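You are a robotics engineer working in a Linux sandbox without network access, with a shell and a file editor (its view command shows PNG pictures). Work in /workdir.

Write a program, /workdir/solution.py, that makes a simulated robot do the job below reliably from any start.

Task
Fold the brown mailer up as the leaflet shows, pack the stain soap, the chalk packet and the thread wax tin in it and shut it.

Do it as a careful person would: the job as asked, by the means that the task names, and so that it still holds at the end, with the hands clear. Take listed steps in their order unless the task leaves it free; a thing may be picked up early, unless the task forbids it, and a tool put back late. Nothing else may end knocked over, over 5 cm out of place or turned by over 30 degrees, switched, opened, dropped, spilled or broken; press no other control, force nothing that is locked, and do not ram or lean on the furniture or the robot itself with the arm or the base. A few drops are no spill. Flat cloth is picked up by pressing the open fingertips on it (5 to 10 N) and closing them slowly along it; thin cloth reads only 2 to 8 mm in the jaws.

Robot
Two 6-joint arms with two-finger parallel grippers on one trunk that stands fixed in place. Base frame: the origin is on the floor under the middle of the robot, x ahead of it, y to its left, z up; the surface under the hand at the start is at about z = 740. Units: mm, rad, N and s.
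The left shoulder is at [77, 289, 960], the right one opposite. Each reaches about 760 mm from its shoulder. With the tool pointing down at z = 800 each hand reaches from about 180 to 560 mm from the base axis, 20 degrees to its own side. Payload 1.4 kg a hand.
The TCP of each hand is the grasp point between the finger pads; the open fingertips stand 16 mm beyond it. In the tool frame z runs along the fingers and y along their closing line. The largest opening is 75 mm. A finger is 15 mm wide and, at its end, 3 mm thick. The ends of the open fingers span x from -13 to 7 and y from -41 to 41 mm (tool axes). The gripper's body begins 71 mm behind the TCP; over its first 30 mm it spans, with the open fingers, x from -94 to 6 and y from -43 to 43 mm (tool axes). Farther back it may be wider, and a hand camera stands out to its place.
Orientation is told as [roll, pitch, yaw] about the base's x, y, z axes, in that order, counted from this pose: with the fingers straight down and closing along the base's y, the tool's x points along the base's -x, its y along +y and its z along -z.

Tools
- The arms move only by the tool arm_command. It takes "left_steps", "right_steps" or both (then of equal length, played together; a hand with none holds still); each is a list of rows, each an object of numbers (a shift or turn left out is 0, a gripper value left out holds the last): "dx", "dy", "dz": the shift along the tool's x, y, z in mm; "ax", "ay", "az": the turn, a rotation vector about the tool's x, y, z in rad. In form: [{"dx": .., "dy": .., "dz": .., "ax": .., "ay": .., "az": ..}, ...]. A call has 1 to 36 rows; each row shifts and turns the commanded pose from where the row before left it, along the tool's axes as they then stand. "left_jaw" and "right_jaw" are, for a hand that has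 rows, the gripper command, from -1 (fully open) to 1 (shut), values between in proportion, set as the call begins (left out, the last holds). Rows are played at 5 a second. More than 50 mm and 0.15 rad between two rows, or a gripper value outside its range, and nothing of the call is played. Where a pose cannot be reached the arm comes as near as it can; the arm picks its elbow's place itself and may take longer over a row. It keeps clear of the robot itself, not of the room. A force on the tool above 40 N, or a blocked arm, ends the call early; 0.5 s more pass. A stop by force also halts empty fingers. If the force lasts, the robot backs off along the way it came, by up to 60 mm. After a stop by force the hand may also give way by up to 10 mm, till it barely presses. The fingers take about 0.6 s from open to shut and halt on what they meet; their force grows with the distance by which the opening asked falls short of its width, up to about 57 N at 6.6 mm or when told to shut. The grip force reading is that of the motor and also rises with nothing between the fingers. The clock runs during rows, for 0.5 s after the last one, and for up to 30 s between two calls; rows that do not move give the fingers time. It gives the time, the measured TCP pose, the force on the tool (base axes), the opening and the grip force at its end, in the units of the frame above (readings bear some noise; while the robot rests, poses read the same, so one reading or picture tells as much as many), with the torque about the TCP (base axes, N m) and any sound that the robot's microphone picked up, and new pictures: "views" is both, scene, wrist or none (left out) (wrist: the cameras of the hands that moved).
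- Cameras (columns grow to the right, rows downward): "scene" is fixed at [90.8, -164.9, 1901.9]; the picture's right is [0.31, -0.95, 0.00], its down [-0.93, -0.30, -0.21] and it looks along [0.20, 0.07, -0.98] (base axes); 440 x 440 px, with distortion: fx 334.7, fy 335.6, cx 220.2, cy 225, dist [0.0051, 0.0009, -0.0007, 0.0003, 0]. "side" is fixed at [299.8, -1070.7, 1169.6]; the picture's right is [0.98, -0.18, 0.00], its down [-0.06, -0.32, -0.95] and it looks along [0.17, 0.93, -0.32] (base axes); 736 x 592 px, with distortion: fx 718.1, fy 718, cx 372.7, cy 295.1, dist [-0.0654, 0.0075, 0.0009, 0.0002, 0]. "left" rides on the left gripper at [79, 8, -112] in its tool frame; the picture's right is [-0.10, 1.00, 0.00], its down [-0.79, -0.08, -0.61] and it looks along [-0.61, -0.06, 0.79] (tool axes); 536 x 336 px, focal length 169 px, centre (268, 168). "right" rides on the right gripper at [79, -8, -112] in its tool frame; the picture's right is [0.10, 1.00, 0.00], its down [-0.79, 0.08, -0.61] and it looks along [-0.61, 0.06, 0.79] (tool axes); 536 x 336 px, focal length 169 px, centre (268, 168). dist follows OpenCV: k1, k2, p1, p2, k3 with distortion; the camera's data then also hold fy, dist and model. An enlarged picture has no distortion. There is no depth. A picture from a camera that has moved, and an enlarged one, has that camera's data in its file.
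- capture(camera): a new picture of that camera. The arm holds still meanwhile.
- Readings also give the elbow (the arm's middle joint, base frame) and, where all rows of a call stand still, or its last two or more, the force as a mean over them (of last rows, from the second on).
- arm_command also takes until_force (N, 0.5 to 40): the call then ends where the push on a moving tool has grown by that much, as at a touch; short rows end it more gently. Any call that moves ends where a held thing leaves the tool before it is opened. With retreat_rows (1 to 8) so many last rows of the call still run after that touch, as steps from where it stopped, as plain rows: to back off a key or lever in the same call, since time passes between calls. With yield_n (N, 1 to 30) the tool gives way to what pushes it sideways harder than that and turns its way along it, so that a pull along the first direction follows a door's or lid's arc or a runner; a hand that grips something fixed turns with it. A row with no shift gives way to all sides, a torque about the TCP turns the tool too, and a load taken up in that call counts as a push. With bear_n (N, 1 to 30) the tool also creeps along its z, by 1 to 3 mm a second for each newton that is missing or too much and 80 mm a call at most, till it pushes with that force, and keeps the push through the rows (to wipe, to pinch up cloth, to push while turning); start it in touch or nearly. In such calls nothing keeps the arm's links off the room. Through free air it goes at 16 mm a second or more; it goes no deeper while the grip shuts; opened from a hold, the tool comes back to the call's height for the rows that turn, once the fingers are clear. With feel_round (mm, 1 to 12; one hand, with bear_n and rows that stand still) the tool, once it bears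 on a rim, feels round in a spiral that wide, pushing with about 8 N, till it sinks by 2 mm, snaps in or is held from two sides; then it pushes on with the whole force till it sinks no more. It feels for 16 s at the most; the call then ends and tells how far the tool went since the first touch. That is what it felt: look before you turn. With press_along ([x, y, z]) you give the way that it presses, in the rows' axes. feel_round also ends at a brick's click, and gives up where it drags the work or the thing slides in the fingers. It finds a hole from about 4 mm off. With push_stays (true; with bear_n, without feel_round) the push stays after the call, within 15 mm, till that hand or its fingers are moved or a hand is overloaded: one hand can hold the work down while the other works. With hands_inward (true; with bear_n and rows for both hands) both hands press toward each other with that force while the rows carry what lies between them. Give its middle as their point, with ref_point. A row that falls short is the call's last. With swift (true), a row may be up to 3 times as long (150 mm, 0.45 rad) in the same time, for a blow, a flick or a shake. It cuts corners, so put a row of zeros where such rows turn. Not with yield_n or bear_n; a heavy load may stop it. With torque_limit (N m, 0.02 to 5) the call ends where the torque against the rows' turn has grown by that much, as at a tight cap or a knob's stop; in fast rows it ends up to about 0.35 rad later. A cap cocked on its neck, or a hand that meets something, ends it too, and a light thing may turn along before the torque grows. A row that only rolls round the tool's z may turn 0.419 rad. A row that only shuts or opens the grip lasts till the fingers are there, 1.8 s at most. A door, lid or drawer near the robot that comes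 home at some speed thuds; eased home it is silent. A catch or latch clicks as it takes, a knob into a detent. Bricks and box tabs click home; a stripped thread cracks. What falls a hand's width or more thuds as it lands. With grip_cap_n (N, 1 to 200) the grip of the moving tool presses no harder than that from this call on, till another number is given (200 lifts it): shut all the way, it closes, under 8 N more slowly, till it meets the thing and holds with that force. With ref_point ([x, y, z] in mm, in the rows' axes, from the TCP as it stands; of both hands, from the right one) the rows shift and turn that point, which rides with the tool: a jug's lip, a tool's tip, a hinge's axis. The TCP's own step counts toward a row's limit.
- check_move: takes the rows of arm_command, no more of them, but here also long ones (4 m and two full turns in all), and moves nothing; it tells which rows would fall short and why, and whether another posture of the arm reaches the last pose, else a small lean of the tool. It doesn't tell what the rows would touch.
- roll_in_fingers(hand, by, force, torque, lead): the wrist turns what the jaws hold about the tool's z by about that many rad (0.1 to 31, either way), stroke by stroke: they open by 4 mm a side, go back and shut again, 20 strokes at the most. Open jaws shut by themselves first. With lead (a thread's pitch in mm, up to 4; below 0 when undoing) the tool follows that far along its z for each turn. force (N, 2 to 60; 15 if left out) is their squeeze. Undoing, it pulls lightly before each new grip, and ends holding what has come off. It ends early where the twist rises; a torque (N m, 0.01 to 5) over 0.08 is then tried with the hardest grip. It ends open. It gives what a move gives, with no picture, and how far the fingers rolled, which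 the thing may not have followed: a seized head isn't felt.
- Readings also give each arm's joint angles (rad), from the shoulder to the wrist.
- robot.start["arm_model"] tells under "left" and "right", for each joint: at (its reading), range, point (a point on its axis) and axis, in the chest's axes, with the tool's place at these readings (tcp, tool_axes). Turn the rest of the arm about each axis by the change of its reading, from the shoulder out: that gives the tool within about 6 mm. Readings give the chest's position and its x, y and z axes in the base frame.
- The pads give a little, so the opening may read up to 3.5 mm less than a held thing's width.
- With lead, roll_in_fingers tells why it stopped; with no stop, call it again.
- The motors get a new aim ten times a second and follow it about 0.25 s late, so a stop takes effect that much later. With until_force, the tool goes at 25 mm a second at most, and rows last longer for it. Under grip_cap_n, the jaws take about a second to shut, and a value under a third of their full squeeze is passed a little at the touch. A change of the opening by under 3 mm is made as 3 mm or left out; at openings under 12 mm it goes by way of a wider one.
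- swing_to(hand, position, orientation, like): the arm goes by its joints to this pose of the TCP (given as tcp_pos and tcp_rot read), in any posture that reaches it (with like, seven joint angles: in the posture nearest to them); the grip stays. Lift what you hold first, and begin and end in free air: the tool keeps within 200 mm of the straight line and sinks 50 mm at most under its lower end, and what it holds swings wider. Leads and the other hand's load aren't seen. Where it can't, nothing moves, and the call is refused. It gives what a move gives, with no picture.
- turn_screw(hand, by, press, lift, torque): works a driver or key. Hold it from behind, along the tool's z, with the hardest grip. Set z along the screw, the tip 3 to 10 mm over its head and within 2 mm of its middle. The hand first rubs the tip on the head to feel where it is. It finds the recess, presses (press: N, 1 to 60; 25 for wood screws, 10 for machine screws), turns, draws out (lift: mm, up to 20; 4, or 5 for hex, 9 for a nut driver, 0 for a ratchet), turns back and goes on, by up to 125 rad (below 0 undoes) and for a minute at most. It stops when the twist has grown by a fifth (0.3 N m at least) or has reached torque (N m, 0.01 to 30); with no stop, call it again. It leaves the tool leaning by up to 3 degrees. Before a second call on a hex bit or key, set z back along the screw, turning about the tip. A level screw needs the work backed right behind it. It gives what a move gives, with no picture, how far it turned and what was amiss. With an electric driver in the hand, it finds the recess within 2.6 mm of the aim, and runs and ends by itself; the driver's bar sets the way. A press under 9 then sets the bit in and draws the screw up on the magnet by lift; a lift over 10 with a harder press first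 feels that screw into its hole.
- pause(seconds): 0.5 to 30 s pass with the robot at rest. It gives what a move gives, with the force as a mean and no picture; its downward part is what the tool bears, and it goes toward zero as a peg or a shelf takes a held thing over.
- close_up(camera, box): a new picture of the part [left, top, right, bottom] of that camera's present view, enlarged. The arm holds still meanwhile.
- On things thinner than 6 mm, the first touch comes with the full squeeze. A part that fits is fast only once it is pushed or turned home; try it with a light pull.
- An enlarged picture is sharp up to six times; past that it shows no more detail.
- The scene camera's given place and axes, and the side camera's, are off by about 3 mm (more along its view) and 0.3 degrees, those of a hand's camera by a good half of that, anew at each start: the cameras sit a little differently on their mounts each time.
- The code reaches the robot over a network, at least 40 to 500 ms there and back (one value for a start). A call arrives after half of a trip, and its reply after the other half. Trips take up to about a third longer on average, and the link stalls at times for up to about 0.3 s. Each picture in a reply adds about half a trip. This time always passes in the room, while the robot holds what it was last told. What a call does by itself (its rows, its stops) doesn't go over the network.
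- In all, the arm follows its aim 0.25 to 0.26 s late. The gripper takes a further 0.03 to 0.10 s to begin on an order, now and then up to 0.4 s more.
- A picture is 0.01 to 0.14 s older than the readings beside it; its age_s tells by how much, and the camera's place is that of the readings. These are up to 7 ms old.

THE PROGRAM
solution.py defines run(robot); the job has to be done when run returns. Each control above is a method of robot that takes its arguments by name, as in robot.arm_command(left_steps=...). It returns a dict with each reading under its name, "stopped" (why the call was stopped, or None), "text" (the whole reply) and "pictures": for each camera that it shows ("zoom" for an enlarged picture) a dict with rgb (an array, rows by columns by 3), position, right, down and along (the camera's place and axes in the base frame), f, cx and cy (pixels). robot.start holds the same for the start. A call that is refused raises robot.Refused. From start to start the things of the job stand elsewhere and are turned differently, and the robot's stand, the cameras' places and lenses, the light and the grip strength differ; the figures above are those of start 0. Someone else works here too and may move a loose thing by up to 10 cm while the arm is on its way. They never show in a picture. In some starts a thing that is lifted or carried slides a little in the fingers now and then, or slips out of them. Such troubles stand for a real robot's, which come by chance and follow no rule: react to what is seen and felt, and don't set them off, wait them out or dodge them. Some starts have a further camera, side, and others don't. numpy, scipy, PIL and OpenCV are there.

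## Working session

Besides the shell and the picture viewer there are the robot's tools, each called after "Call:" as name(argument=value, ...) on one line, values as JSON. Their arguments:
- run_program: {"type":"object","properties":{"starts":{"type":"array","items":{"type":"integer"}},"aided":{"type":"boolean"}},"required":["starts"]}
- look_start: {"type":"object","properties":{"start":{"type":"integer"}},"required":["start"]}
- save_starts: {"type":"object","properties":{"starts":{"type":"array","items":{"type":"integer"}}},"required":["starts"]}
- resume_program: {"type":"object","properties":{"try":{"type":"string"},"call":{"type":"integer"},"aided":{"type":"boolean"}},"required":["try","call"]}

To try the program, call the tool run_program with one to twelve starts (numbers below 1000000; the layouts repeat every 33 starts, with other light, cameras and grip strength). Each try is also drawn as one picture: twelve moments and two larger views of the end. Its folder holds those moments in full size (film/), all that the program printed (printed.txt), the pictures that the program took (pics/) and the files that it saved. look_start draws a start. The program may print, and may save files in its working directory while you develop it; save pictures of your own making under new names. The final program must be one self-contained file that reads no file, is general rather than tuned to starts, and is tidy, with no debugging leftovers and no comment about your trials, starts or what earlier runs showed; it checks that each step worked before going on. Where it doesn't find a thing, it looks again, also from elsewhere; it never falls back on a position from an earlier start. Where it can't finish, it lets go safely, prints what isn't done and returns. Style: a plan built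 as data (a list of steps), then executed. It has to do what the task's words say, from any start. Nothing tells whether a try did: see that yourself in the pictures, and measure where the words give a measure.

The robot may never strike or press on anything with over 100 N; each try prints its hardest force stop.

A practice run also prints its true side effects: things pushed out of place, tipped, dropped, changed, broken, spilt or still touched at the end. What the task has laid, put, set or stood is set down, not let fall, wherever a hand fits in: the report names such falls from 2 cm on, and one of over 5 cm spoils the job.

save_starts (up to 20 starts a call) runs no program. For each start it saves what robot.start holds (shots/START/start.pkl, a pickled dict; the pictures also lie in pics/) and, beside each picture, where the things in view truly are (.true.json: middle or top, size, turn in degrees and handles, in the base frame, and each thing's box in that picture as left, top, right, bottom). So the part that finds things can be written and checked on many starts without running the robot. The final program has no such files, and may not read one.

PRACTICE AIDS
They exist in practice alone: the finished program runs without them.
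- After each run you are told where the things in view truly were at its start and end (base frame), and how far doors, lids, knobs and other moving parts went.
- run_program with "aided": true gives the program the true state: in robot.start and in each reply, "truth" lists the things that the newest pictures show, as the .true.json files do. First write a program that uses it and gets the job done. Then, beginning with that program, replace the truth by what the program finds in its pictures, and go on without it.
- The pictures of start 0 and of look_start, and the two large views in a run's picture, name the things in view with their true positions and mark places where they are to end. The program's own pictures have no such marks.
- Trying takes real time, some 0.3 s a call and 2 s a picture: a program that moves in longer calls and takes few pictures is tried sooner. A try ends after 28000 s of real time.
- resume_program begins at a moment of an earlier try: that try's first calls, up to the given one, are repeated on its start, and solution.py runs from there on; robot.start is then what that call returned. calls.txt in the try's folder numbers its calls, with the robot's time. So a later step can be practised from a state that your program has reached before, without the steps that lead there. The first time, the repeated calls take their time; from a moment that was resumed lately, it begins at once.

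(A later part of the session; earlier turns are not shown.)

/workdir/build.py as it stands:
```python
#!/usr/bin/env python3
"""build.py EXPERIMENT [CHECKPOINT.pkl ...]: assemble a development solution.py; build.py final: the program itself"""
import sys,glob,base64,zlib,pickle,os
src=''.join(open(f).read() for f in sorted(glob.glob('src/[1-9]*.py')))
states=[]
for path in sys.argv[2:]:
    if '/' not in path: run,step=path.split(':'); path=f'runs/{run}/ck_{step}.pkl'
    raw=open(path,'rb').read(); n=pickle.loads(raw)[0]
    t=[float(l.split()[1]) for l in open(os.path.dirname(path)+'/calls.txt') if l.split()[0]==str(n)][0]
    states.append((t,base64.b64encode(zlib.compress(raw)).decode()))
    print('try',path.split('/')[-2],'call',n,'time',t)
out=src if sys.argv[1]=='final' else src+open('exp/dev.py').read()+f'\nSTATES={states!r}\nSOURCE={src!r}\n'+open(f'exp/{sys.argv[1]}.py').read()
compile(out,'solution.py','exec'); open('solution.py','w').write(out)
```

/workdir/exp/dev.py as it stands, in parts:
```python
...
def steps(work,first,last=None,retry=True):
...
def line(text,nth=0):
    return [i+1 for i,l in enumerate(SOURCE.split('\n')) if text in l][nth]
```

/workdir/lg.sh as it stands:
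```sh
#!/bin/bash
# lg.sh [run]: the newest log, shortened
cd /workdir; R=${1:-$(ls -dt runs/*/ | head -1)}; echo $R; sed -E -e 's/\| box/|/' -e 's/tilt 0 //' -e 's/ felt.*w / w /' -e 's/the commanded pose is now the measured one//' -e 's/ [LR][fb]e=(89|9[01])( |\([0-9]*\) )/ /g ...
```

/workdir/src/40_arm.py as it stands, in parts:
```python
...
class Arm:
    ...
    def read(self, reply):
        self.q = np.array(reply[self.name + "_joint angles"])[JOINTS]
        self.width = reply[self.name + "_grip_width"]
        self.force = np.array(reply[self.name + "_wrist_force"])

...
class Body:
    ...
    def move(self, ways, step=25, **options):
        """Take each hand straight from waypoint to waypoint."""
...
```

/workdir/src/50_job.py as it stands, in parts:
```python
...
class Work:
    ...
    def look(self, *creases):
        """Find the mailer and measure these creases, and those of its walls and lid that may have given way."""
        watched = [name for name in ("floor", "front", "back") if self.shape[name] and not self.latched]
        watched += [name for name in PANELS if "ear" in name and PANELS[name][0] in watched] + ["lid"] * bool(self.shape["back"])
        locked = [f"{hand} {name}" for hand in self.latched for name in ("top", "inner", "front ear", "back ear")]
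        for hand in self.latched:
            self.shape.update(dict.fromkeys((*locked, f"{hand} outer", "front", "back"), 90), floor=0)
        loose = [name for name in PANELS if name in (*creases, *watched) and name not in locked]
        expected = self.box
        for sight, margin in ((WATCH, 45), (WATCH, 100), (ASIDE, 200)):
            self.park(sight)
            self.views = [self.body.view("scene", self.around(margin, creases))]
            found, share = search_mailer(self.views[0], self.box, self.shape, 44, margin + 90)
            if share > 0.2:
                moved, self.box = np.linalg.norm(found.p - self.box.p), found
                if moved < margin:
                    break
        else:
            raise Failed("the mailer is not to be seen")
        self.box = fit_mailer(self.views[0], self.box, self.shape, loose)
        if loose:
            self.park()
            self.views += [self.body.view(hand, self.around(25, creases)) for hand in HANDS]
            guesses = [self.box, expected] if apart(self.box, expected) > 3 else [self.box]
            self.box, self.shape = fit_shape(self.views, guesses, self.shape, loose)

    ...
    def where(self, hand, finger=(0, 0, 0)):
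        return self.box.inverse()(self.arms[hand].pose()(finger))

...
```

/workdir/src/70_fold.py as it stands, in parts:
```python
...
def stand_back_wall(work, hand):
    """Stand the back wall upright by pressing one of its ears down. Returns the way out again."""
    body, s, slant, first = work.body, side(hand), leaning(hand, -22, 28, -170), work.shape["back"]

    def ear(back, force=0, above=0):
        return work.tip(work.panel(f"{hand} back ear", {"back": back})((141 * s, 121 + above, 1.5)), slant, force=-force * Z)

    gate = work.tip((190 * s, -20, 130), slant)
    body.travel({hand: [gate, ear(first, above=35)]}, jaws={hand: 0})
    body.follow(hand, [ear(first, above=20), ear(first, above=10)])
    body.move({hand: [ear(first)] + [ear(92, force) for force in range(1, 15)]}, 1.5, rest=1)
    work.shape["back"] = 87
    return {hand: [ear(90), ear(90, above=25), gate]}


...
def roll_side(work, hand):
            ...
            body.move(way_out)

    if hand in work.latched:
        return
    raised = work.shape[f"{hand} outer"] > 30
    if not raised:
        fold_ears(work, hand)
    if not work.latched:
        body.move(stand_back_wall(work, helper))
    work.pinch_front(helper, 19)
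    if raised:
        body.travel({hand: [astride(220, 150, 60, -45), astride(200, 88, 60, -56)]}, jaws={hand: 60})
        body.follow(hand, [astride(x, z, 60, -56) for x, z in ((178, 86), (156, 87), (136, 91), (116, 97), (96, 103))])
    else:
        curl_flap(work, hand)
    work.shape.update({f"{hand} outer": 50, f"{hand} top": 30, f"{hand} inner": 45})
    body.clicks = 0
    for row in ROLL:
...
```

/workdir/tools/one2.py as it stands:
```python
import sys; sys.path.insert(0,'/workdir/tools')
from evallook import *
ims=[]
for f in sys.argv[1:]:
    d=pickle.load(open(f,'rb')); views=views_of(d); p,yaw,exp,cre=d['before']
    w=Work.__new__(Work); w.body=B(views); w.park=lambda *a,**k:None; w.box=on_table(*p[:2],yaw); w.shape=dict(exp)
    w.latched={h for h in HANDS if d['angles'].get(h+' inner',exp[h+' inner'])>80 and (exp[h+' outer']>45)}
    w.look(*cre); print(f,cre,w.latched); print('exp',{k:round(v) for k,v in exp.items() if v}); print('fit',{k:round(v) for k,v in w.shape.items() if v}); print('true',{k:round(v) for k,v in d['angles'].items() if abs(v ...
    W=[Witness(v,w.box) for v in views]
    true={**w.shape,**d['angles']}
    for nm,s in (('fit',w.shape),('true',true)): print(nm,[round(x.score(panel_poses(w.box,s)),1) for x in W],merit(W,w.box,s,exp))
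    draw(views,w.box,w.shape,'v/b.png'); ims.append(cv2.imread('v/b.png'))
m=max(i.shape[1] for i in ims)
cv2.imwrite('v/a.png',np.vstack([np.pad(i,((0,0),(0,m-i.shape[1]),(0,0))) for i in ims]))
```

View /workdir/v/a.png

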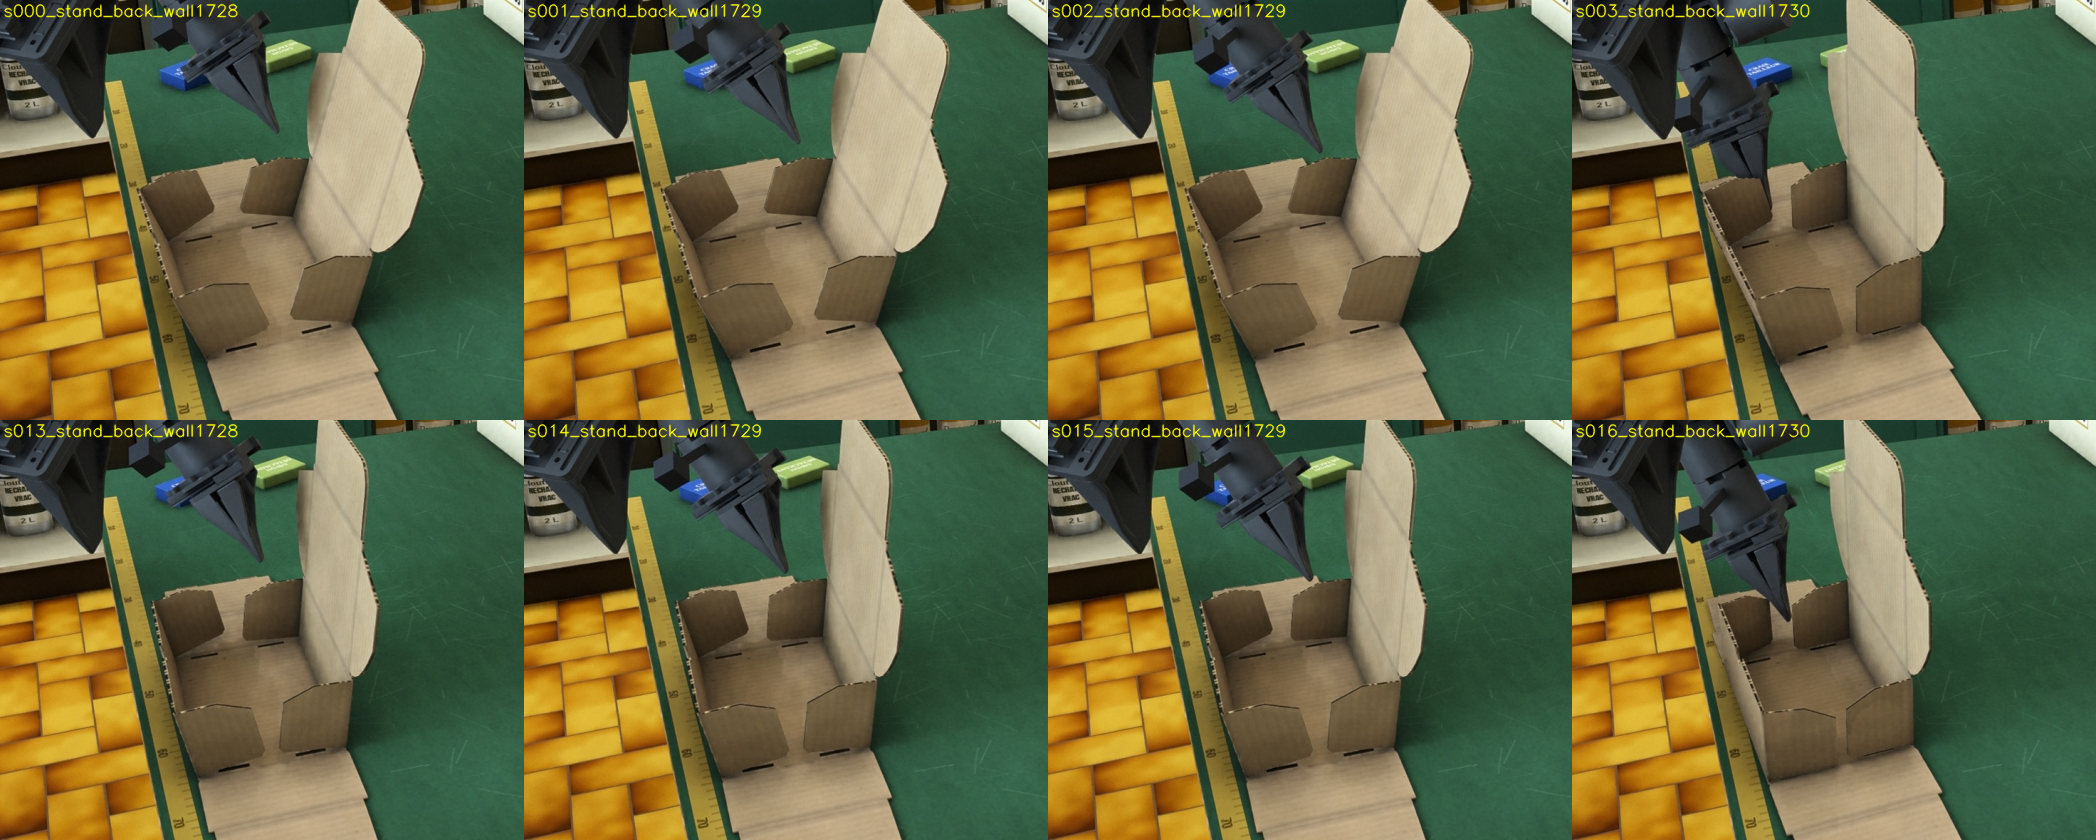

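```bash
cd /workdir && cat src/20_mailer.py | head -60; sed -n 200,330p src/40_arm.py; cat v/eval.txt
```

```text
# ---------------------------------------------------------------- the mailer
# Its frame lies on the table under the middle of the floor panel: x runs to
# the right side wall, y to the back wall. Outlines are those of the flat blank.

CARD = 3.0


def _mirrored(outline):
    return [(-x, y) for x, y in outline[::-1]]


def _panels():
    """name -> (parent, point on the crease, axis of folding up, outline)"""
    front = [(0, -119.6), (5.5, -121), (9.7, -125.3), (11, -130.5), (100.2, -130.5), (100.2, -61.5)]
    tuck = [(87.4, 250), (87.4, 291.5), (85.8, 299.6), (80.6, 307), (73.8, 311.4), (65.7, 313)]
    ear = [(100.2, 64.9), (153.5, 64.9), (157.4, 68.7), (157.4, 112.7), (132, 126.5), (100.2, 128.3)]
    panels = {
        "floor": (None, (0, 61.5), -X, [(103.3, -61.5), (103.3, 61.5), (-103.3, 61.5), (-103.3, -61.5)]),
        "front": ("floor", (0, -61.5), -X, front + _mirrored(front[1:])),
        "back": ("floor", (0, 61.5), X, [(100.2, 61.5), (100.2, 130.6), (-100.2, 130.6), (-100.2, 61.5)]),
        "lid": ("back", (0, 130.6), X, [(92.6, 130.6), (92.6, 250), (-92.6, 250), (-92.6, 130.6)]),
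        "tuck": ("lid", (0, 250), X, tuck + _mirrored(tuck)),
    }
    sided = {
        "front ear": ("front", 100, [(x, -y) for x, y in ear[::-1]]),
        "back ear": ("back", 100, ear),
        "wing": ("lid", 92.3, [(92.6, 133.7), (101, 134.8), (111, 138.3), (121, 145), (133, 157),
                               (143, 169.4), (151.9, 183.8), (151.9, 222.4), (92.6, 243.8)]),
        "outer": ("floor", 103.3, [(103.3, -62.8), (172.4, -62.8), (172.4, 62.8), (103.3, 62.8)]),
        "top": ("{} outer", 172.4, [(172.4, -59), (179.2, -58.8), (179.2, 58.8), (172.4, 59)]),
        "inner": ("{} top", 179.2, [(179.2, -58.8), (246, -55.7), (246, -44.3), (249, -42), (249, -22.5),
                                    (246, -20.2), (246, 20.2), (249, 22.5), (249, 42), (246, 44.3),
                                    (246, 55.7), (179.2, 58.8)]),
    }
    for side, sign in (("left", -1), ("right", 1)):
        for name, (parent, x, outline) in sided.items():
            panels[f"{side} {name}"] = (parent.format(side), (sign * x, 0), -sign * Y,
                                        outline if sign > 0 else _mirrored(outline))
    return panels


PANELS = _panels()


def panel_poses(base, angles):
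    """Where each panel's part of the flat blank lies with the creases at these angles. The floor's angle tips it up."""
    poses = {}
    for name, (parent, point, axis, _) in PANELS.items():
        poses[name] = poses.get(parent, base) * hinge(vec(*point, CARD / 2), axis, angles.get(name, 0))
    return poses


def rim_samples(outline, spacing):
    """Points along a counter-clockwise outline, with their outward normals."""
    points, normals = [], []
    for a, b in zip(outline, outline[1:] + outline[:1]):
        a, b = vec(*a, 0), vec(*b, 0)
        length = np.linalg.norm(b - a)
    def call(self, control, **arguments):
        reply = getattr(self.robot, control)(**arguments)
        self.clicks += str(reply.get("heard")).count("click")
        return reply

    def play(self, commands, jaws=None, rest=0, **options):
        """Send joint commands, one list for each hand that moves, as rows."""
        n = max(len(c) for c in commands.values()) + rest
        commands = {h: c + c[-1:] * (n - len(c)) for h, c in commands.items()}
        tracks = {h: [self.arms[h].nominal(q) * TIP.inverse() for q in [self.arms[h].sent] + c] for h, c in commands.items()}
        rows, sources, passed = {h: [] for h in commands}, [], {h: [self.arms[h].sent] for h in commands}
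        for i in range(n):
            parts = max(len(between(t[i], [t[i + 1]], 48, 0.145)) for t in tracks.values())
            sources += [i] * parts
            for h, t in tracks.items():
                poses = [t[i].nudged(t[i].twist_to(t[i + 1]) * k / parts) for k in range(parts + 1)]
                passed[h] += list(np.linspace(passed[h][-1], commands[h][i], parts + 1)[1:])
                for a, b in zip(poses, poses[1:]):
                    step = a.inverse() * b
                    rows[h].append(dict(zip(("dx", "dy", "dz", "ax", "ay", "az"),
                                            np.r_[step.p, rotvec(step.r)].tolist())))
        grips = {h + "_jaw": float(np.clip(1 - opening / 37.5, -1, 1)) for h, opening in (jaws or {}).items()}
        for i in range(0, len(sources), 36):
            reply = self.call("arm_command", **{h + "_steps": r[i:i + 36] for h, r in rows.items()}, **grips, **options)
            for arm in self.arms.values():
                arm.read(reply)
            let_go = re.search(r"row (\d+).*held thing left", reply["stopped"] or "")
            short = re.search(r"(left|right) hand out of reach.*?row (\d+).*?short by ([1-9][\d.]*)", reply["text"])
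            if let_go:
                told, done = {h: [arm.sent] for h, arm in self.arms.items()}, sources[min(i + int(let_go[1]), len(sources)) - 1]
                for arm in self.arms.values():
                    arm.sent = arm.q.copy()
                return self.play({**told, **{h: c[done:] for h, c in commands.items()}}, jaws, 1, **options)
            if reply["stopped"]:
                for arm in self.arms.values():
                    arm.stand()
                raise Failed(f"an arm was {reply['stopped'].split(';')[0]}")
            if short:
                row = i + int(short[2])
                for h in commands:
                    length = np.linalg.norm([rows[h][row - 1][axis] for axis in ("dx", "dy", "dz")])
                    missing = min(1, float(short[3]) / (length + 0.1)) * (h == short[1])
                    self.arms[h].stand()
                    self.arms[h].sent = passed[h][row] + missing * (passed[h][row - 1] - passed[h][row])
                raise Failed(f"the {short[1]} hand has come to the end of its reach")
        for h, c in commands.items():
            self.arms[h].sent = c[-1]

    def drive(self, plans, **options):
        """Play each hand's list of (joint angles, pose, wrench)."""
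        commands = {h: [] for h in plans}
        for h, plan in plans.items():
            arm = self.arms[h]
            for q, arm.goal, arm.push in plan:
                arm.way = np.clip(arm.way + (q - arm.aim) / 0.004, -1, 1)
                arm.trim = arm.trim * np.exp(-np.abs(q - arm.aim).max() / 0.9)
                arm.aim = q
                commands[h].append(arm.command())
        self.play(commands, **options)

    def travel(self, ways, **options):
        """Take each hand by its joints through poses in free air."""
        plans = {}
        for h, waypoints in ways.items():
            arm, plans[h] = self.arms[h], []
            q = arm.aim
            for goal, _ in waypoints:
                end, goal = arm.reach(goal, arm.zero)
                n = int(np.abs(end - q).max() / 0.1) + 1
                plans[h] += [(q + (end - q) * t, goal, np.zeros(6)) for t in np.arange(1, n + 1) / n]
                q = end
        self.drive(plans, **options)

    def move(self, ways, step=25, **options):
        """Take each hand straight from waypoint to waypoint."""
        plans = {}
        for h, waypoints in ways.items():
            arm, plans[h] = self.arms[h], []
            q, pose, push = arm.aim, arm.goal, arm.push
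            for goal, force in waypoints:
                twist = pose.twist_to(goal)
                n = int(np.ceil(max(np.linalg.norm(twist[:3]) / step, np.linalg.norm(twist[3:]) / 0.1,
                                    np.linalg.norm((force - push)[:3]) / 3, 1e-3)))
                for t in np.arange(1, n + 1) / n:
                    wrench = arm.bearable(q, push + (force - push) * t)
                    q, tip = arm.reach(pose.nudged(twist * t), q, wrench)
                    plans[h].append((q, tip, wrench))
                pose, push = goal, force
        self.drive(plans, **options)

    def follow(self, hand, waypoints, step=10, gain=0.7, most=3, **options):
        """Take a hand through its waypoints, making up at each for what it missed, with at most so many newtons."""
        arm = self.arms[hand]
        for waypoint in waypoints:
            self.move({hand: [waypoint]}, step, **options)
            lag = np.linalg.solve(arm.jacobian(arm.q), arm.pose().twist_to(arm.goal))
            limit = most * vec(0.5, 0.5, 0.4, 0.25, 0.2, 0.06) / arm.STIFFNESS + arm.drag(arm.aim)
            arm.trim = np.clip(arm.trim + gain * lag, -limit, limit)

    def anchor(self, hand):
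        """Tell a hand in free air its pose outright. Rows only add to a command, which a stop or an unreached row alters."""
        arm = self.arms[hand]
        tcp = arm.nominal(arm.sent) * TIP.inverse()
        arm.read(self.call("swing_to", hand=hand, position=tcp.p.tolist(), like=np.insert(arm.sent, 2, 0).tolist(),
                           orientation=np.array(roll_pitch_yaw(tcp.r @ DOWN)).tolist()))

    def grip(self, hand, opening, rest=3, **options):
        self.play({hand: [self.arms[hand].sent]}, {hand: opening}, rest, **options)

    def camera(self, name):
        return self.overhead if name == "scene" else self.arms[name].pose() * self.arms[name].lens()

    def view(self, camera, points=None):
        """A new picture: the whole of it, or an enlarged part that holds these points."""
        if points is None:
            reply, name = self.call("capture", camera=camera), camera
        else:
            whole = self.lenses[camera]
            uv, size = whole.project(points, self.camera(camera)), vec(*whole.rgb.shape[1::-1])
            low, high = np.clip(uv.min(0), 0, size), np.clip(uv.max(0), 0, size)
            half = np.maximum((high - low) / 2, size / 12)
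            middle = np.clip((low + high) / 2, half, size - half)
            box = np.r_[middle - half, middle + half].astype(int).tolist()
            reply, name = self.call("close_up", camera=camera, box=box), "zoom"
        return View(reply["pictures"][name], self.camera(camera))
399
```

```bash
cd /workdir && python3 - <<'E'
p='src/70_fold.py'; s=open(p).read()
s=s.replace("((141 * s, 121 + above, 1.5))","((129 * s, 126.6 + above, 1.5))")
s=s.replace("[ear(92, force) for force in range(1, 15)]","[ear(92, force) for force in range(1, 17)]")
old='''        body.move(stand_back_wall(work, helper))
'''
new='''        way_out = stand_back_wall(work, helper)
        slipped = work.where(helper)[2] < 52
        body.move(way_out)
        if slipped:
            work.look()
'''
assert old in s
open(p,'w').write(s.replace(old,new))
E
cat > exp/t1.py <<'E'
def experiment(work,nxt):
    global TRACE,STOP
    STOP=2
    TRACE=lambda f,l,n: 4 if f in('stand_back_wall',) or f=='roll_side' and l<line('if raised:') else 1 if f in ('pinch_front','press','squeeze') else 0
    steps(work,nxt,nxt)
E
python3 build.py t1 146_start314:roll_side_r 146_start314:roll_side_r_2
```

```text
try 146_start314 call 367 time 852.0
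try 146_start314 call 491 time 1124.5
```

Call:
resume_program(try="146_start314", call=367, aided=true)

```text
start 314: the program ran to its end; ended at 986 s after 67 calls; force stops 0; side effects: none; picture: runs/148_start314/film.png
truly, at the start (base frame, mm): brown mailer middle [551.0, 210.0, 741.0], turned 65.0 degrees; stain soap middle [641.0, 537.0, 749.0], turned -88.0 degrees; brown mailer inside top [547.0, 211.0, 743.0], turned 65.0 degrees; chalk packet middle [556.0, 517.0, 748.0], turned 42.0 degrees; thread wax tin middle [687.0, -256.0, 748.0], turned 53.0 degrees; brown mailer left inner wall middle [462.0, 16.0, 741.0], turned to 0.0 degrees (shut 90.0, open 0.0); brown mailer left lid wing middle [328.0, 182.0, 741.0], turned to 0.0 degrees (shut 90.0, open 0.0); brown mailer left back ear middle [412.0, 133.0, 741.0], turned to 0.0 degrees (shut 90.0, open 0.0); brown mailer left wall top middle [478.0, 50.0, 741.0], turned to 0.0 degrees (shut 90.0, open 0.0); brown mailer left outer wall middle [493.0, 84.0, 741.0], turned to 0.0 degrees (shut 90.0, open 0.0); brown mailer tuck flap middle [295.0, 327.0, 741.0], turned to -0.0 degrees (shut 90.0, open 0.0); brown mailer lid middle [378.0, 289.0, 741.0], turned to -0.0 degrees (shut 90.0, open 0.0); brown mailer left front ear middle [584.0, 54.0, 741.0], turned to -0.0 degrees (shut 90.0, open 0.0); brown mailer right lid wing middle [427.0, 397.0, 741.0], turned to 0.0 degrees (shut 90.0, open 0.0); brown mailer back wall middle [464.0, 250.0, 741.0], turned to -0.0 degrees (shut 90.0, open 0.0)
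truly, at the end (base frame, mm): brown mailer middle [426.0, 9.0, 741.0], turned -87.0 degrees; stain soap middle [552.0, 535.0, 749.0], turned -155.0 degrees; brown mailer inside top [430.0, 9.0, 743.0], turned -87.0 degrees; chalk packet middle [432.0, 518.0, 748.0], turned 29.0 degrees; thread wax tin middle [687.0, -256.0, 748.0], turned 53.0 degrees; brown mailer left lid wing middle [486.0, 130.0, 871.0], turned to 0.2 degrees (shut 90.0, open 0.0); brown mailer right lid wing middle [499.0, -105.0, 871.0], turned to 0.2 degrees (shut 90.0, open 0.0); brown mailer right wall top middle [432.0, -91.0, 811.0], turned to 90.1 degrees (shut 90.0, open 0.0); brown mailer left front ear middle [384.0, 115.0, 776.0], turned to 72.5 degrees (shut 90.0, open 0.0); brown mailer right front ear middle [396.0, -93.0, 776.0], turned to 89.5 degrees (shut 90.0, open 0.0); brown mailer left inner wall middle [415.0, 222.0, 742.0], turned to 0.0 degrees (shut 90.0, open 0.0); brown mailer tuck flap middle [496.0, 12.0, 961.0], turned to 0.1 degrees (shut 90.0, open 0.0); brown mailer left wall top middle [417.0, 184.0, 742.0], turned to 0.6 degrees (shut 90.0, open 0.0); brown mailer right outer wall middle [432.0, -95.0, 776.0], turned to 89.6 degrees (shut 90.0, open 0.0); brown mailer right inner wall middle [431.0, -87.0, 777.0], turned to 89.3 degrees (shut 90.0, open 0.0); brown mailer left outer wall middle [419.0, 147.0, 741.0], turned to -0.0 degrees (shut 90.0, open 0.0)
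truly, parts that move: brown mailer left inner wall turns from 90 (shut) to 0 (open) degrees: 0 at the start, 0 to 0.1 on the way, 0 at the end; brown mailer left lid wing turns from 90 (shut) to 0 (open) degrees: 0 at the start, 0 to 0.3 on the way, 0.2 at the end; brown mailer left back ear turns from 90 (shut) to 0 (open) degrees: 0 at the start, 0 to 102.9 on the way, 94.1 at the end; brown mailer left wall top turns from 90 (shut) to 0 (open) degrees: 0 at the start, 0 to 0.9 on the way, 0.6 at the end; brown mailer left outer wall turns from 90 (shut) to 0 (open) degrees: 0 at the start, 0 to 0.2 on the way, -0 at the end; brown mailer tuck flap turns from 90 (shut) to 0 (open) degrees: -0 at the start, -0 to 0.1 on the way, 0.1 at the end; brown mailer lid turns from 90 (shut) to 0 (open) degrees: -0 at the start, -0 to 0.4 on the way, 0.3 at the end; brown mailer left front ear turns from 90 (shut) to 0 (open) degrees: -0 at the start, -0 to 72.5 on the way, 72.5 at the end
```

```bash
cd /workdir; W=400 TIPS='/^ZZZ/d' ./lg.sh | sed -E 's/ read \[[^]]*\]//' | cut -c1-200; cat v/eval.txt
```

```text
runs/148_start314/
    368 stand_back_wall:1728 l tip [-100.    66.3  102.9] miss [-2.  -4.1 -2.4] w 0.0
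[370] stand_back_wall1728: floor=0 front=73(69) back=70 Lfe=72(82) Lbe=95 Rbe=87 lid=0 | 418 9 -88 err -1.1 -6.4 -0.1
    371 stand_back_wall:1729 l tip [-102.4   62.4   89.2] miss [-4.5 -2.6 -2.1] w 0.0
[373] stand_back_wall1729: floor=0 front=73(69) back=70 Lfe=72(82) Lbe=95 Rbe=87 lid=0 | 418 9 -88 err -1.1 -6.4 -0.1
    374 stand_back_wall:1729 l tip [-98.5  62.1  82.1] miss [-0.6  0.7  0.1] w 0.0
[376] stand_back_wall1729: floor=0 front=73(69) back=70 Lfe=72(82) Lbe=95 Rbe=87 lid=0 | 418 9 -88 err -1.1 -6.4 -0.1
    378 stand_back_wall:1730 l tip [-90.6  31.9  67.1] miss [ 7.3 -2.4 -0.3] w 0.0
[380] stand_back_wall1730: floor=0 front=73(69) back=92(72) Lfe=72(82) Lbe=103(94) Rbe=87 lid=0 | 418 9 -88 err -1.1 -6.4 -0.1
    381 roll_side:1812 l tip [-187.   -16.8  126.8] miss [ 3.   3.2 -3.2] w 0.0
[383] roll_side1812: floor=0 front=73(69) back=87 Lfe=72(82) Rfe=87 Lbe=95 lid=0 | 418 9 -88 err -1.1 -6.4 -0.1
    384 pinch_front:1099 l tip [-85.3 -71.1 110.3] miss [ 1.1 -6.9 -5.1] w 44.2
    385 pinch_front:1100 l tip [-75.  -62.7  88.3] miss [-0.8  0.1  0.3] w 44.2
    386 pinch_front:1100 l tip [-65.5 -62.4  63.9] miss [-1.4 -0.8 -1.3] w 44.2
    387 pinch_front:1100 l tip [-59.8 -64.8  48.2] miss [-1.8 -3.9 -3.3] w 44.2
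    389 pinch_front:1102 l tip [-54.4 -62.3  47.8] miss [ 3.6 -1.4 -3.7] w 2.6
    416 squeeze:1783 r tip [88.9 19.2 30.1] miss [-3.1  4.2  3.1] w 29.0
    417 squeeze:1784 r tip [95.5 23.5 32. ] miss [-3.   8.5  9. ] w 8.4
    418 squeeze:1787 r tip [94.9 24.3 32.5] miss [-0.6  0.8  0.4] w 8.4
    422 press:1790 r tip [97.5 24.9 32.4] miss [2.  1.4 0.4] w 9.5
   note 423 ['heard: click, click']
    423 press:1791 r tip [96.9 21.1 19.1] miss [-3.1  4.4  2.7] w 9.5
[434] roll_side_r: front=88 Lfe=72(82) | 426 9 -87 err -0.6 -6.8 -0.2
END calls 434
399
fail runs/146_start149/look_0505.pkl pack_soap
fail runs/146_start215/look_0470.pkl pack_soap
fail runs/146_start314/look_0725.pkl pack_soap
fail runs/146_start314/look_0817.pkl pack_tin
fail runs/143_start53/look_0461.pkl pack_soap
fail runs/143_start54/look_0481.pkl pack_soap
fail runs/143_start54/look_0511.pkl pack_soap
fail runs/143_start54/look_0573.pkl pack_tin
fail runs/143_start55/look_0452.pkl pack_soap
fail runs/143_start59/look_0430.pkl pack_soap
fail runs/143_start59/look_0460.pkl pack_soap
fail runs/143_start59/look_0461.pkl pack_packet
fail runs/143_start59/look_0522.pkl pack_tin
fail runs/143_start61/look_0521.pkl pack_soap
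fail runs/143_start61/look_0552.pkl pack_packet
fail runs/143_start62/look_0519.pkl pack_soap
146_start149 28 zero [ 3.7  0.3 -0.1] old max [11.8  0.8  0.5] new max [1.2 0.8 0.5]
146_start182 26 zero [ 1.4 -9.1 -0.3] old max [22.6  1.   0.7] new max [1.5 1.  0.5]
146_start215 29 zero [ 1.8 -3.3 -0.2] old max [9.8 1.9 1.4] new max [3.1 1.9 0.6]
     0643 fold_wing_l [-2.6  0.4  0.3] [-3.1  0.4  0.3] {}
146_start248 33 zero [-0.9  1.8 -0.1] old max [23.5  1.7  4.6] new max [1.  1.3 0.7]
     0463 roll_side_l [-17.8   1.6  -4.6] [ 1.  -0.  -0.4] {'left front ear': (-92, -92)}
     0495 roll_side_l [-17.9   1.7  -4.4] [0.7 0.2 0.2] {'left front ear': (-91, -92)}
     0527 roll_side_l [-9.5  0.5 -2.6] [-0.4 -0.7 -0.7] {'left front ear': (-92, -92)}
146_start281 20 zero [ 1.7 -1.6 -0.2] old max [0.9 3.1 1. ] new max [1.4 2.2 1. ]
146_start314 25 zero [-1.3 -6.7 -0. ] old max [1.2 2.  0.6] new max [1.3 1.8 0.5]
143_start53 17 zero [ 0.7 -0.8  0.1] old max [0.9 0.7 0.5] new max [0.8 0.7 0.5]
143_start54 20 zero [4.1 2.5 0.1] old max [1.5 0.8 0.5] new max [1.4 0.7 0.5]
143_start55 18 zero [ 0.7  0.  -0.1] old max [1.  0.7 0.6] new max [0.9 0.7 0.6]
143_start56 17 zero [-0.8 -0.5  0.1] old max [1.  0.8 0.5] new max [1.  0.8 0.5]
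     0136 crease_back [ 0.2 -0.8  0.4] [ 0.4 -0.8  0.4] {'lid': (0, -9), 'back': (2, 7)}
143_start57 16 zero [-7.3  0.2  0.5] old max [0.9 0.6 0.4] new max [0.8 0.6 0.5]
143_start58 20 zero [ 8.6 -1.3  0.2] old max [1.2 1.1 0.5] new max [1.2 0.7 0.5]
     0167 crease_back [-1.2 -1.1 -0.2] [-1.2 -0.7 -0.2] {'lid': (0, -10), 'back': (1, 7)}
     0424 roll_side_r [-0.9  0.4 -0.1] [-0.9  0.4 -0.1] {'right top': (7, 7)}
143_start59 16 zero [1.5 1.7 0.4] old max [8.1 0.7 1. ] new max [2.5 1.6 0.7]
143_start60 18 zero [1.3 5.4 0. ] old max [0.5 0.7 0.4] new max [0.5 0.7 0.4]
143_start61 22 zero [-0.2 -3.8  0.1] old max [1.1 0.6 0.6] new max [1.  1.2 0.6]
143_start62 21 zero [-2.  -0.7 -0.1] old max [0.7 0.7 0.6] new max [0.9 1.2 0.6]
143_start63 18 zero [ 0.3 -1.  -0. ] old max [0.8 0.7 0.5] new max [0.8 0.7 0.5]
143_start64 19 zero [ 2.7 -6.6 -0. ] old max [0.8 0.9 0.7] new max [0.8 0.9 0.7]
old [1.32, 0.33, 0.29] >2.5: 27 >5: 24
new [0.39, 0.3, 0.24] >2.5: 1 >5: 0
855.1244885921478
```

```bash
cd /workdir && python3 - <<'E'
p='src/70_fold.py'; s=open(p).read()
s=s.replace("for force in range(1, 17)]","for force in range(1, 15)]")
open(p,'w').write(s)
p='src/50_job.py'; s=open(p).read()
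old='''        watched += [name for name in PANELS if "ear" in name and PANELS[name][0] in watched] + ["lid"] * bool(self.shape["back"])
'''
new='''        watched += [name for name in PANELS if "ear" in name and PANELS[name][0] in watched]
        watched += ["lid"] * bool(self.shape["back"] and "floor" not in watched)
'''
assert old in s
open(p,'w').write(s.replace(old,new))
E
python3 tools/one2.py runs/146_start248/look_0463.pkl; N=999 W=200 ./lg.sh runs/146_start248 | sed -n '/roll_side_r/,/pack_soap/p' | grep -E "^\[" | head -14;  R=runs/146_start248; n=$(grep -n "fold_wing_l" $R/log.txt | tail -1 | cut -d: -f1); grep -E "pack_|clear_lane|zoom|scene|left (chalk|stain|thread)|right (chalk|stain|thread)" $R/log.txt | tail -32 | sed -E 's/(floor|front|back|[LR][fb]e|[LR]outer|[LR]top|[LR]inner|[LR]wing)=[0-9()-]+ //g' | cut -c1-200
```

```text
runs/146_start248/look_0463.pkl ('left outer', 'left top', 'left inner', 'left back ear', 'left front ear') {'right'}
exp {'front': 90, 'back': 90, 'lid': -14, 'left front ear': -2, 'left back ear': 112, 'left outer': 2, 'left inner': -2, 'right front ear': 90, 'right back ear': 90, 'right outer': 90, 'right top': 90, 'right inner': 90}
fit {'front': 90, 'back': 90, 'lid': -2, 'left front ear': -2, 'left back ear': 92, 'left outer': 2, 'left top': -1, 'left inner': -2, 'right front ear': 90, 'right back ear': 90, 'right outer': 90, 'right top': 90, 'right inner': 90}
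true {'right top': 89, 'left front ear': 90, 'right front ear': 90, 'right outer': 90, 'right inner': 91, 'front': 92}
fit [np.float64(425.4), np.float64(582.2), np.float64(507.9)] 1512.8409349444082
true [np.float64(426.2), np.float64(583.9), np.float64(499.8)] 1503.288285943489
[417] roll_side_r: front=88 | 407 -3 -87 err -18.2 1.3 -3.1
[422] TROUBLE in roll_side_l : <run_path>.Failed: the front wall is not between the fingers @ ['roll_side:1797', 'pinch_front:1087', 'pinch:1075']
[424] trouble: front=91 back=88 lid=0(-10) | 418 20 -88 err -29.2 -21.7 -2.1
[431] roll_side_l: front=90 back=90 Lfe=90(-2) Lbe=91(112) Linner=-0 | 414 19 -89 err -24.3 1.1 -0.8
[449] roll_side_l: front=90 Lfe=90(-2) Louter=0 Linner=-0 | 412 1 -89 err -22.4 1.4 -1.2
[454] TROUBLE in roll_side_l : <run_path>.Failed: the front wall is not between the fingers @ ['roll_side:1794', 'fold_ears:1696', 'pinch_front:1087', 'pinch:1075']
[456] trouble: front=91 back=89 Lfe=90(-2) lid=-0(-14) | 421 21 -90 err -31.4 -18.6 -0.2
[463] roll_side_l: front=92 Lfe=90(-2) Louter=0(5) Ltop=0 Linner=-0 | 416 20 -91 err -18.6 3.4 -4.6
[481] roll_side_l: front=90 back=90 Lfe=90(-2) Ltop=0 Linner=-0 | 410 -5 -90 err -20.6 1.6 -0.4
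[486] TROUBLE in roll_side_l : <run_path>.Failed: the front wall is not between the fingers @ ['roll_side:1794', 'fold_ears:1696', 'pinch_front:1087', 'pinch:1075']
[488] trouble: front=91 back=89 Lfe=90(-2) lid=-0(-10) | 421 20 -91 err -31.6 -23.4 0.6
[495] roll_side_l: front=92 Lfe=90(-1) Louter=-0(5) Ltop=0 Linner=-0 | 417 19 -92 err -18.8 3.5 -4.4
[513] roll_side_l: front=90 back=90 Lfe=90(-1) Ltop=0 Linner=-0 | 410 -6 -90 err -20.7 1.3 -0.5
[518] TROUBLE in roll_side_l : <run_path>.Failed: the front wall is not between the fingers @ ['roll_side:1794', 'fold_ears:1696', 'pinch_front:1087', 'pinch:1075']
    [5] zoom thread wax tin: 683 -254 90 true 687 -256 748 y53 t0
    [43] left stain soap: 654 541 92 true 641 537 749 y-88 t0
    [45] left chalk packet: 563 522 42 true 556 517 748 y42 t0
    [59] left chalk packet: 433 526 31 true 426 522 748 y31 t0
    [61] left stain soap: 645 537 92 true 641 537 749 y-88 t0
    [70] scene stain soap: 512 478 92 true 509 477 749 y-89 t0
    [72] left stain soap: 513 478 91 true 509 477 749 y-89 t0
    [86] left stain soap: 561 528 24 true 553 527 749 y-155 t0
[629] pack_soap: | box 407 -1 -90 tilt 0 err -17.4 2.3 -0.6
[632] pack_soap: | box 407 -1 -90 tilt 0 err -17.6 2.3 -0.5
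    [634] left stain soap: 560 529 24 true 553 527 749 y-155 t0
    [657] left stain soap: 407 59 90 true 390 57 752 y180 t0
[664] pack_soap: | box 407 -1 -90 tilt 0 err -17.6 2.1 -0.5 soap(-58 -17 12 y-90 t0)
[667] pack_packet: | box 407 -1 -90 tilt 0 err -17.7 2.1 -0.5 soap(-58 -17 12 y-90 t0)
    [669] left chalk packet: 432 526 31 true 426 522 748 y31 t0
    [692] left chalk packet: None true 368 -3 751 y-1 t0
[699] pack_packet: | box 399 0 -91 tilt 0 err -10.8 2.0 0.3 soap(-58 -17 12 y-90 t0) packet(4 -31 11 y90 t0)
    [700] scene chalk packet: 368 4 90 true 368 -3 751 y-1 t0
[703] pack_tin: | box 399 0 -91 tilt 0 err -10.8 2.0 0.2 soap(-58 -17 12 y-90 t0) packet(4 -31 11 y90 t0)
    [705] right thread wax tin: 683 -255 180 true 687 -256 748 y53 t0
    [728] right thread wax tin: 419 -54 16 true 416 -55 751 y48 t0
[735] pack_tin: | box 399 0 -91 tilt 0 err -10.7 2.2 0.2 soap(-58 -18 12 y-90 t0) packet(4 -31 11 y90 t0) tin(55 18 11 y139 t0)
[738] clear_lane: | box 399 0 -91 tilt 0 err -10.8 2.1 0.2 soap(-58 -18 12 y-90 t0) packet(4 -31 11 y90 t0) tin(55 18 11 y139 t0)
    [738] zoom stain soap: 382 60 0 true 382 58 752 y179 t0
    [738] zoom stain soap: None true 382 58 752 y179 t0
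    [738] zoom stain soap: 381 63 178 true 382 58 752 y179 t0
    [738] zoom chalk packet: 369 3 90 true 368 -3 751 y-1 t0
    [738] zoom chalk packet: None true 368 -3 751 y-1 t0
    [738] zoom chalk packet: None true 368 -3 751 y-1 t0
    [738] zoom thread wax tin: 415 -54 90 true 416 -55 751 y48 t0
    [738] zoom thread wax tin: 417 -61 45 true 416 -55 751 y48 t0
    [738] zoom thread wax tin: None true 416 -55 751 y48 t0
```

View /workdir/v/a.png

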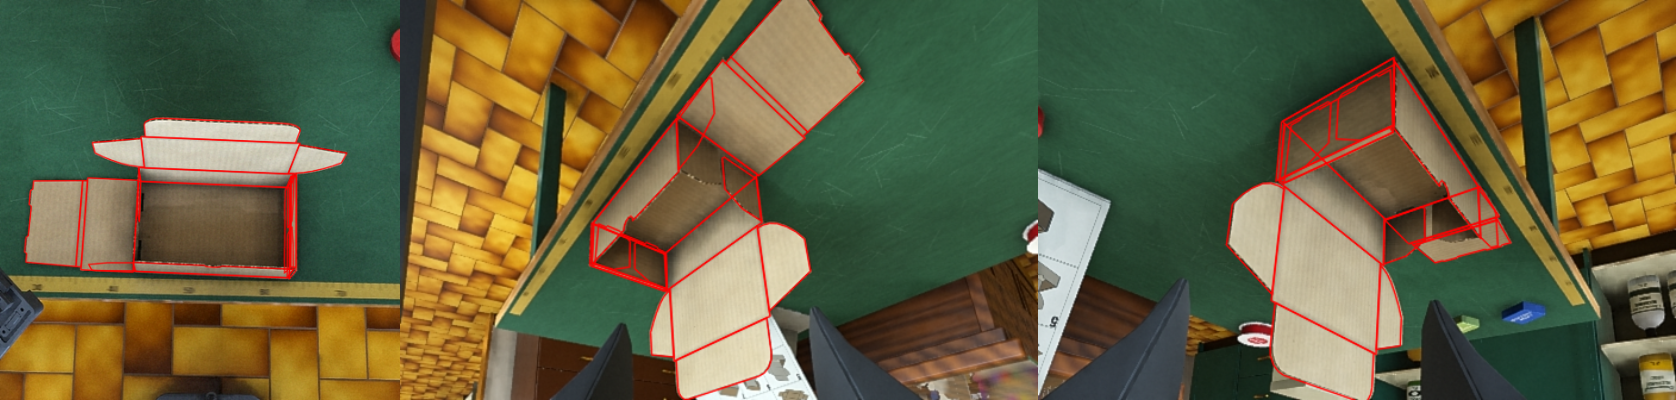

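```bash
cd /workdir && python3 build.py final && wc solution.py && awk '{ if (length($0) > 135) print FILENAME": "FNR": "length($0) }' solution.py && python3 -m pyflakes solution.py; python3 -c "import ast;ast.parse(open('solution.py').read())"; diff <(cat old/final_145.py) solution.py
```

```text
 2030 12656 99308 solution.py
268a269,274
> def is_tape(rgb):
>     """The yellow measuring tape along the table's front edge."""
>     red, blue = chroma(rgb)
>     return (red > 0) & (red < 0.3) & (blue < -0.6) & (blue > -1.05)
> 
> 
375,379c381,393
<     """How far along the normals card meets cloth, and where it does so at all."""
<     steps = np.arange(-span - 3, span + 3.01, 0.5)
<     profile = view.sample(uv[:, None] + steps[None, :, None] * n[:, None])
<     border = is_card(profile[:, :-12]) & is_cloth(profile[:, 12:])
<     offset, height = peak_offsets((profile[:, 5:-7, 0] - profile[:, 7:-5, 0]) * border, steps[6:-6])
---
>     """How far along the normals card meets cloth or tape, and where it does so at all.
> 
>     The tape's outer edge looks much like such a border, but has only a narrow strip of cloth beyond it.
>     """
>     steps = np.arange(-span, span + 0.01, 0.5)
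> 
>     def at(pixels):
>         return view.sample(uv[:, None] + (steps + pixels)[None, :, None] * n[:, None])
> 
>     sure = np.where(is_cloth(at(11)), 1, 0.4 * (chroma(at(-3))[1] > -0.35))
>     to_cloth = (at(-0.5) - at(0.5))[..., 0] * is_cloth(at(3)) * sure
>     to_tape = 100 * (chroma(at(-0.5))[1] - chroma(at(0.5))[1]) * is_tape(at(2)) * is_tape(at(3.5))
>     offset, height = peak_offsets((to_cloth + to_tape) * is_card(at(-3)), steps)
422c436
<         table = cv2.morphologyEx(cloth.astype(np.uint8), cv2.MORPH_OPEN, np.ones((5, 5)))
---
>         table = cv2.morphologyEx(cloth.astype(np.uint8), cv2.MORPH_OPEN, np.ones((int(13 / pixel),) * 2))
1023c1037
<         watched = [name for name in (("lid",) if self.latched else ("floor", "front", "back", "lid")) if self.shape[name]]
---
>         watched = [name for name in ("floor", "front", "back") if self.shape[name] and not self.latched]
1024a1039
>         watched += ["lid"] * bool(self.shape["back"] and "floor" not in watched)
1591c1606
<     work.shape["front"] = 83
---
>     work.shape.update(floor=0, front=83)
1711c1726
<         return work.tip(work.panel(f"{hand} back ear", {"back": back})((141 * s, 121 + above, 1.5)), slant, force=-force * Z)
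---
>         return work.tip(work.panel(f"{hand} back ear", {"back": back})((129 * s, 126.6 + above, 1.5)), slant, force=-force * Z)
1796c1811,1815
<         body.move(stand_back_wall(work, helper))
---
>         way_out = stand_back_wall(work, helper)
>         slipped = work.where(helper)[2] < 52
>         body.move(way_out)
>         if slipped:
>             work.look()
python3.13: No module named pyflakes
```

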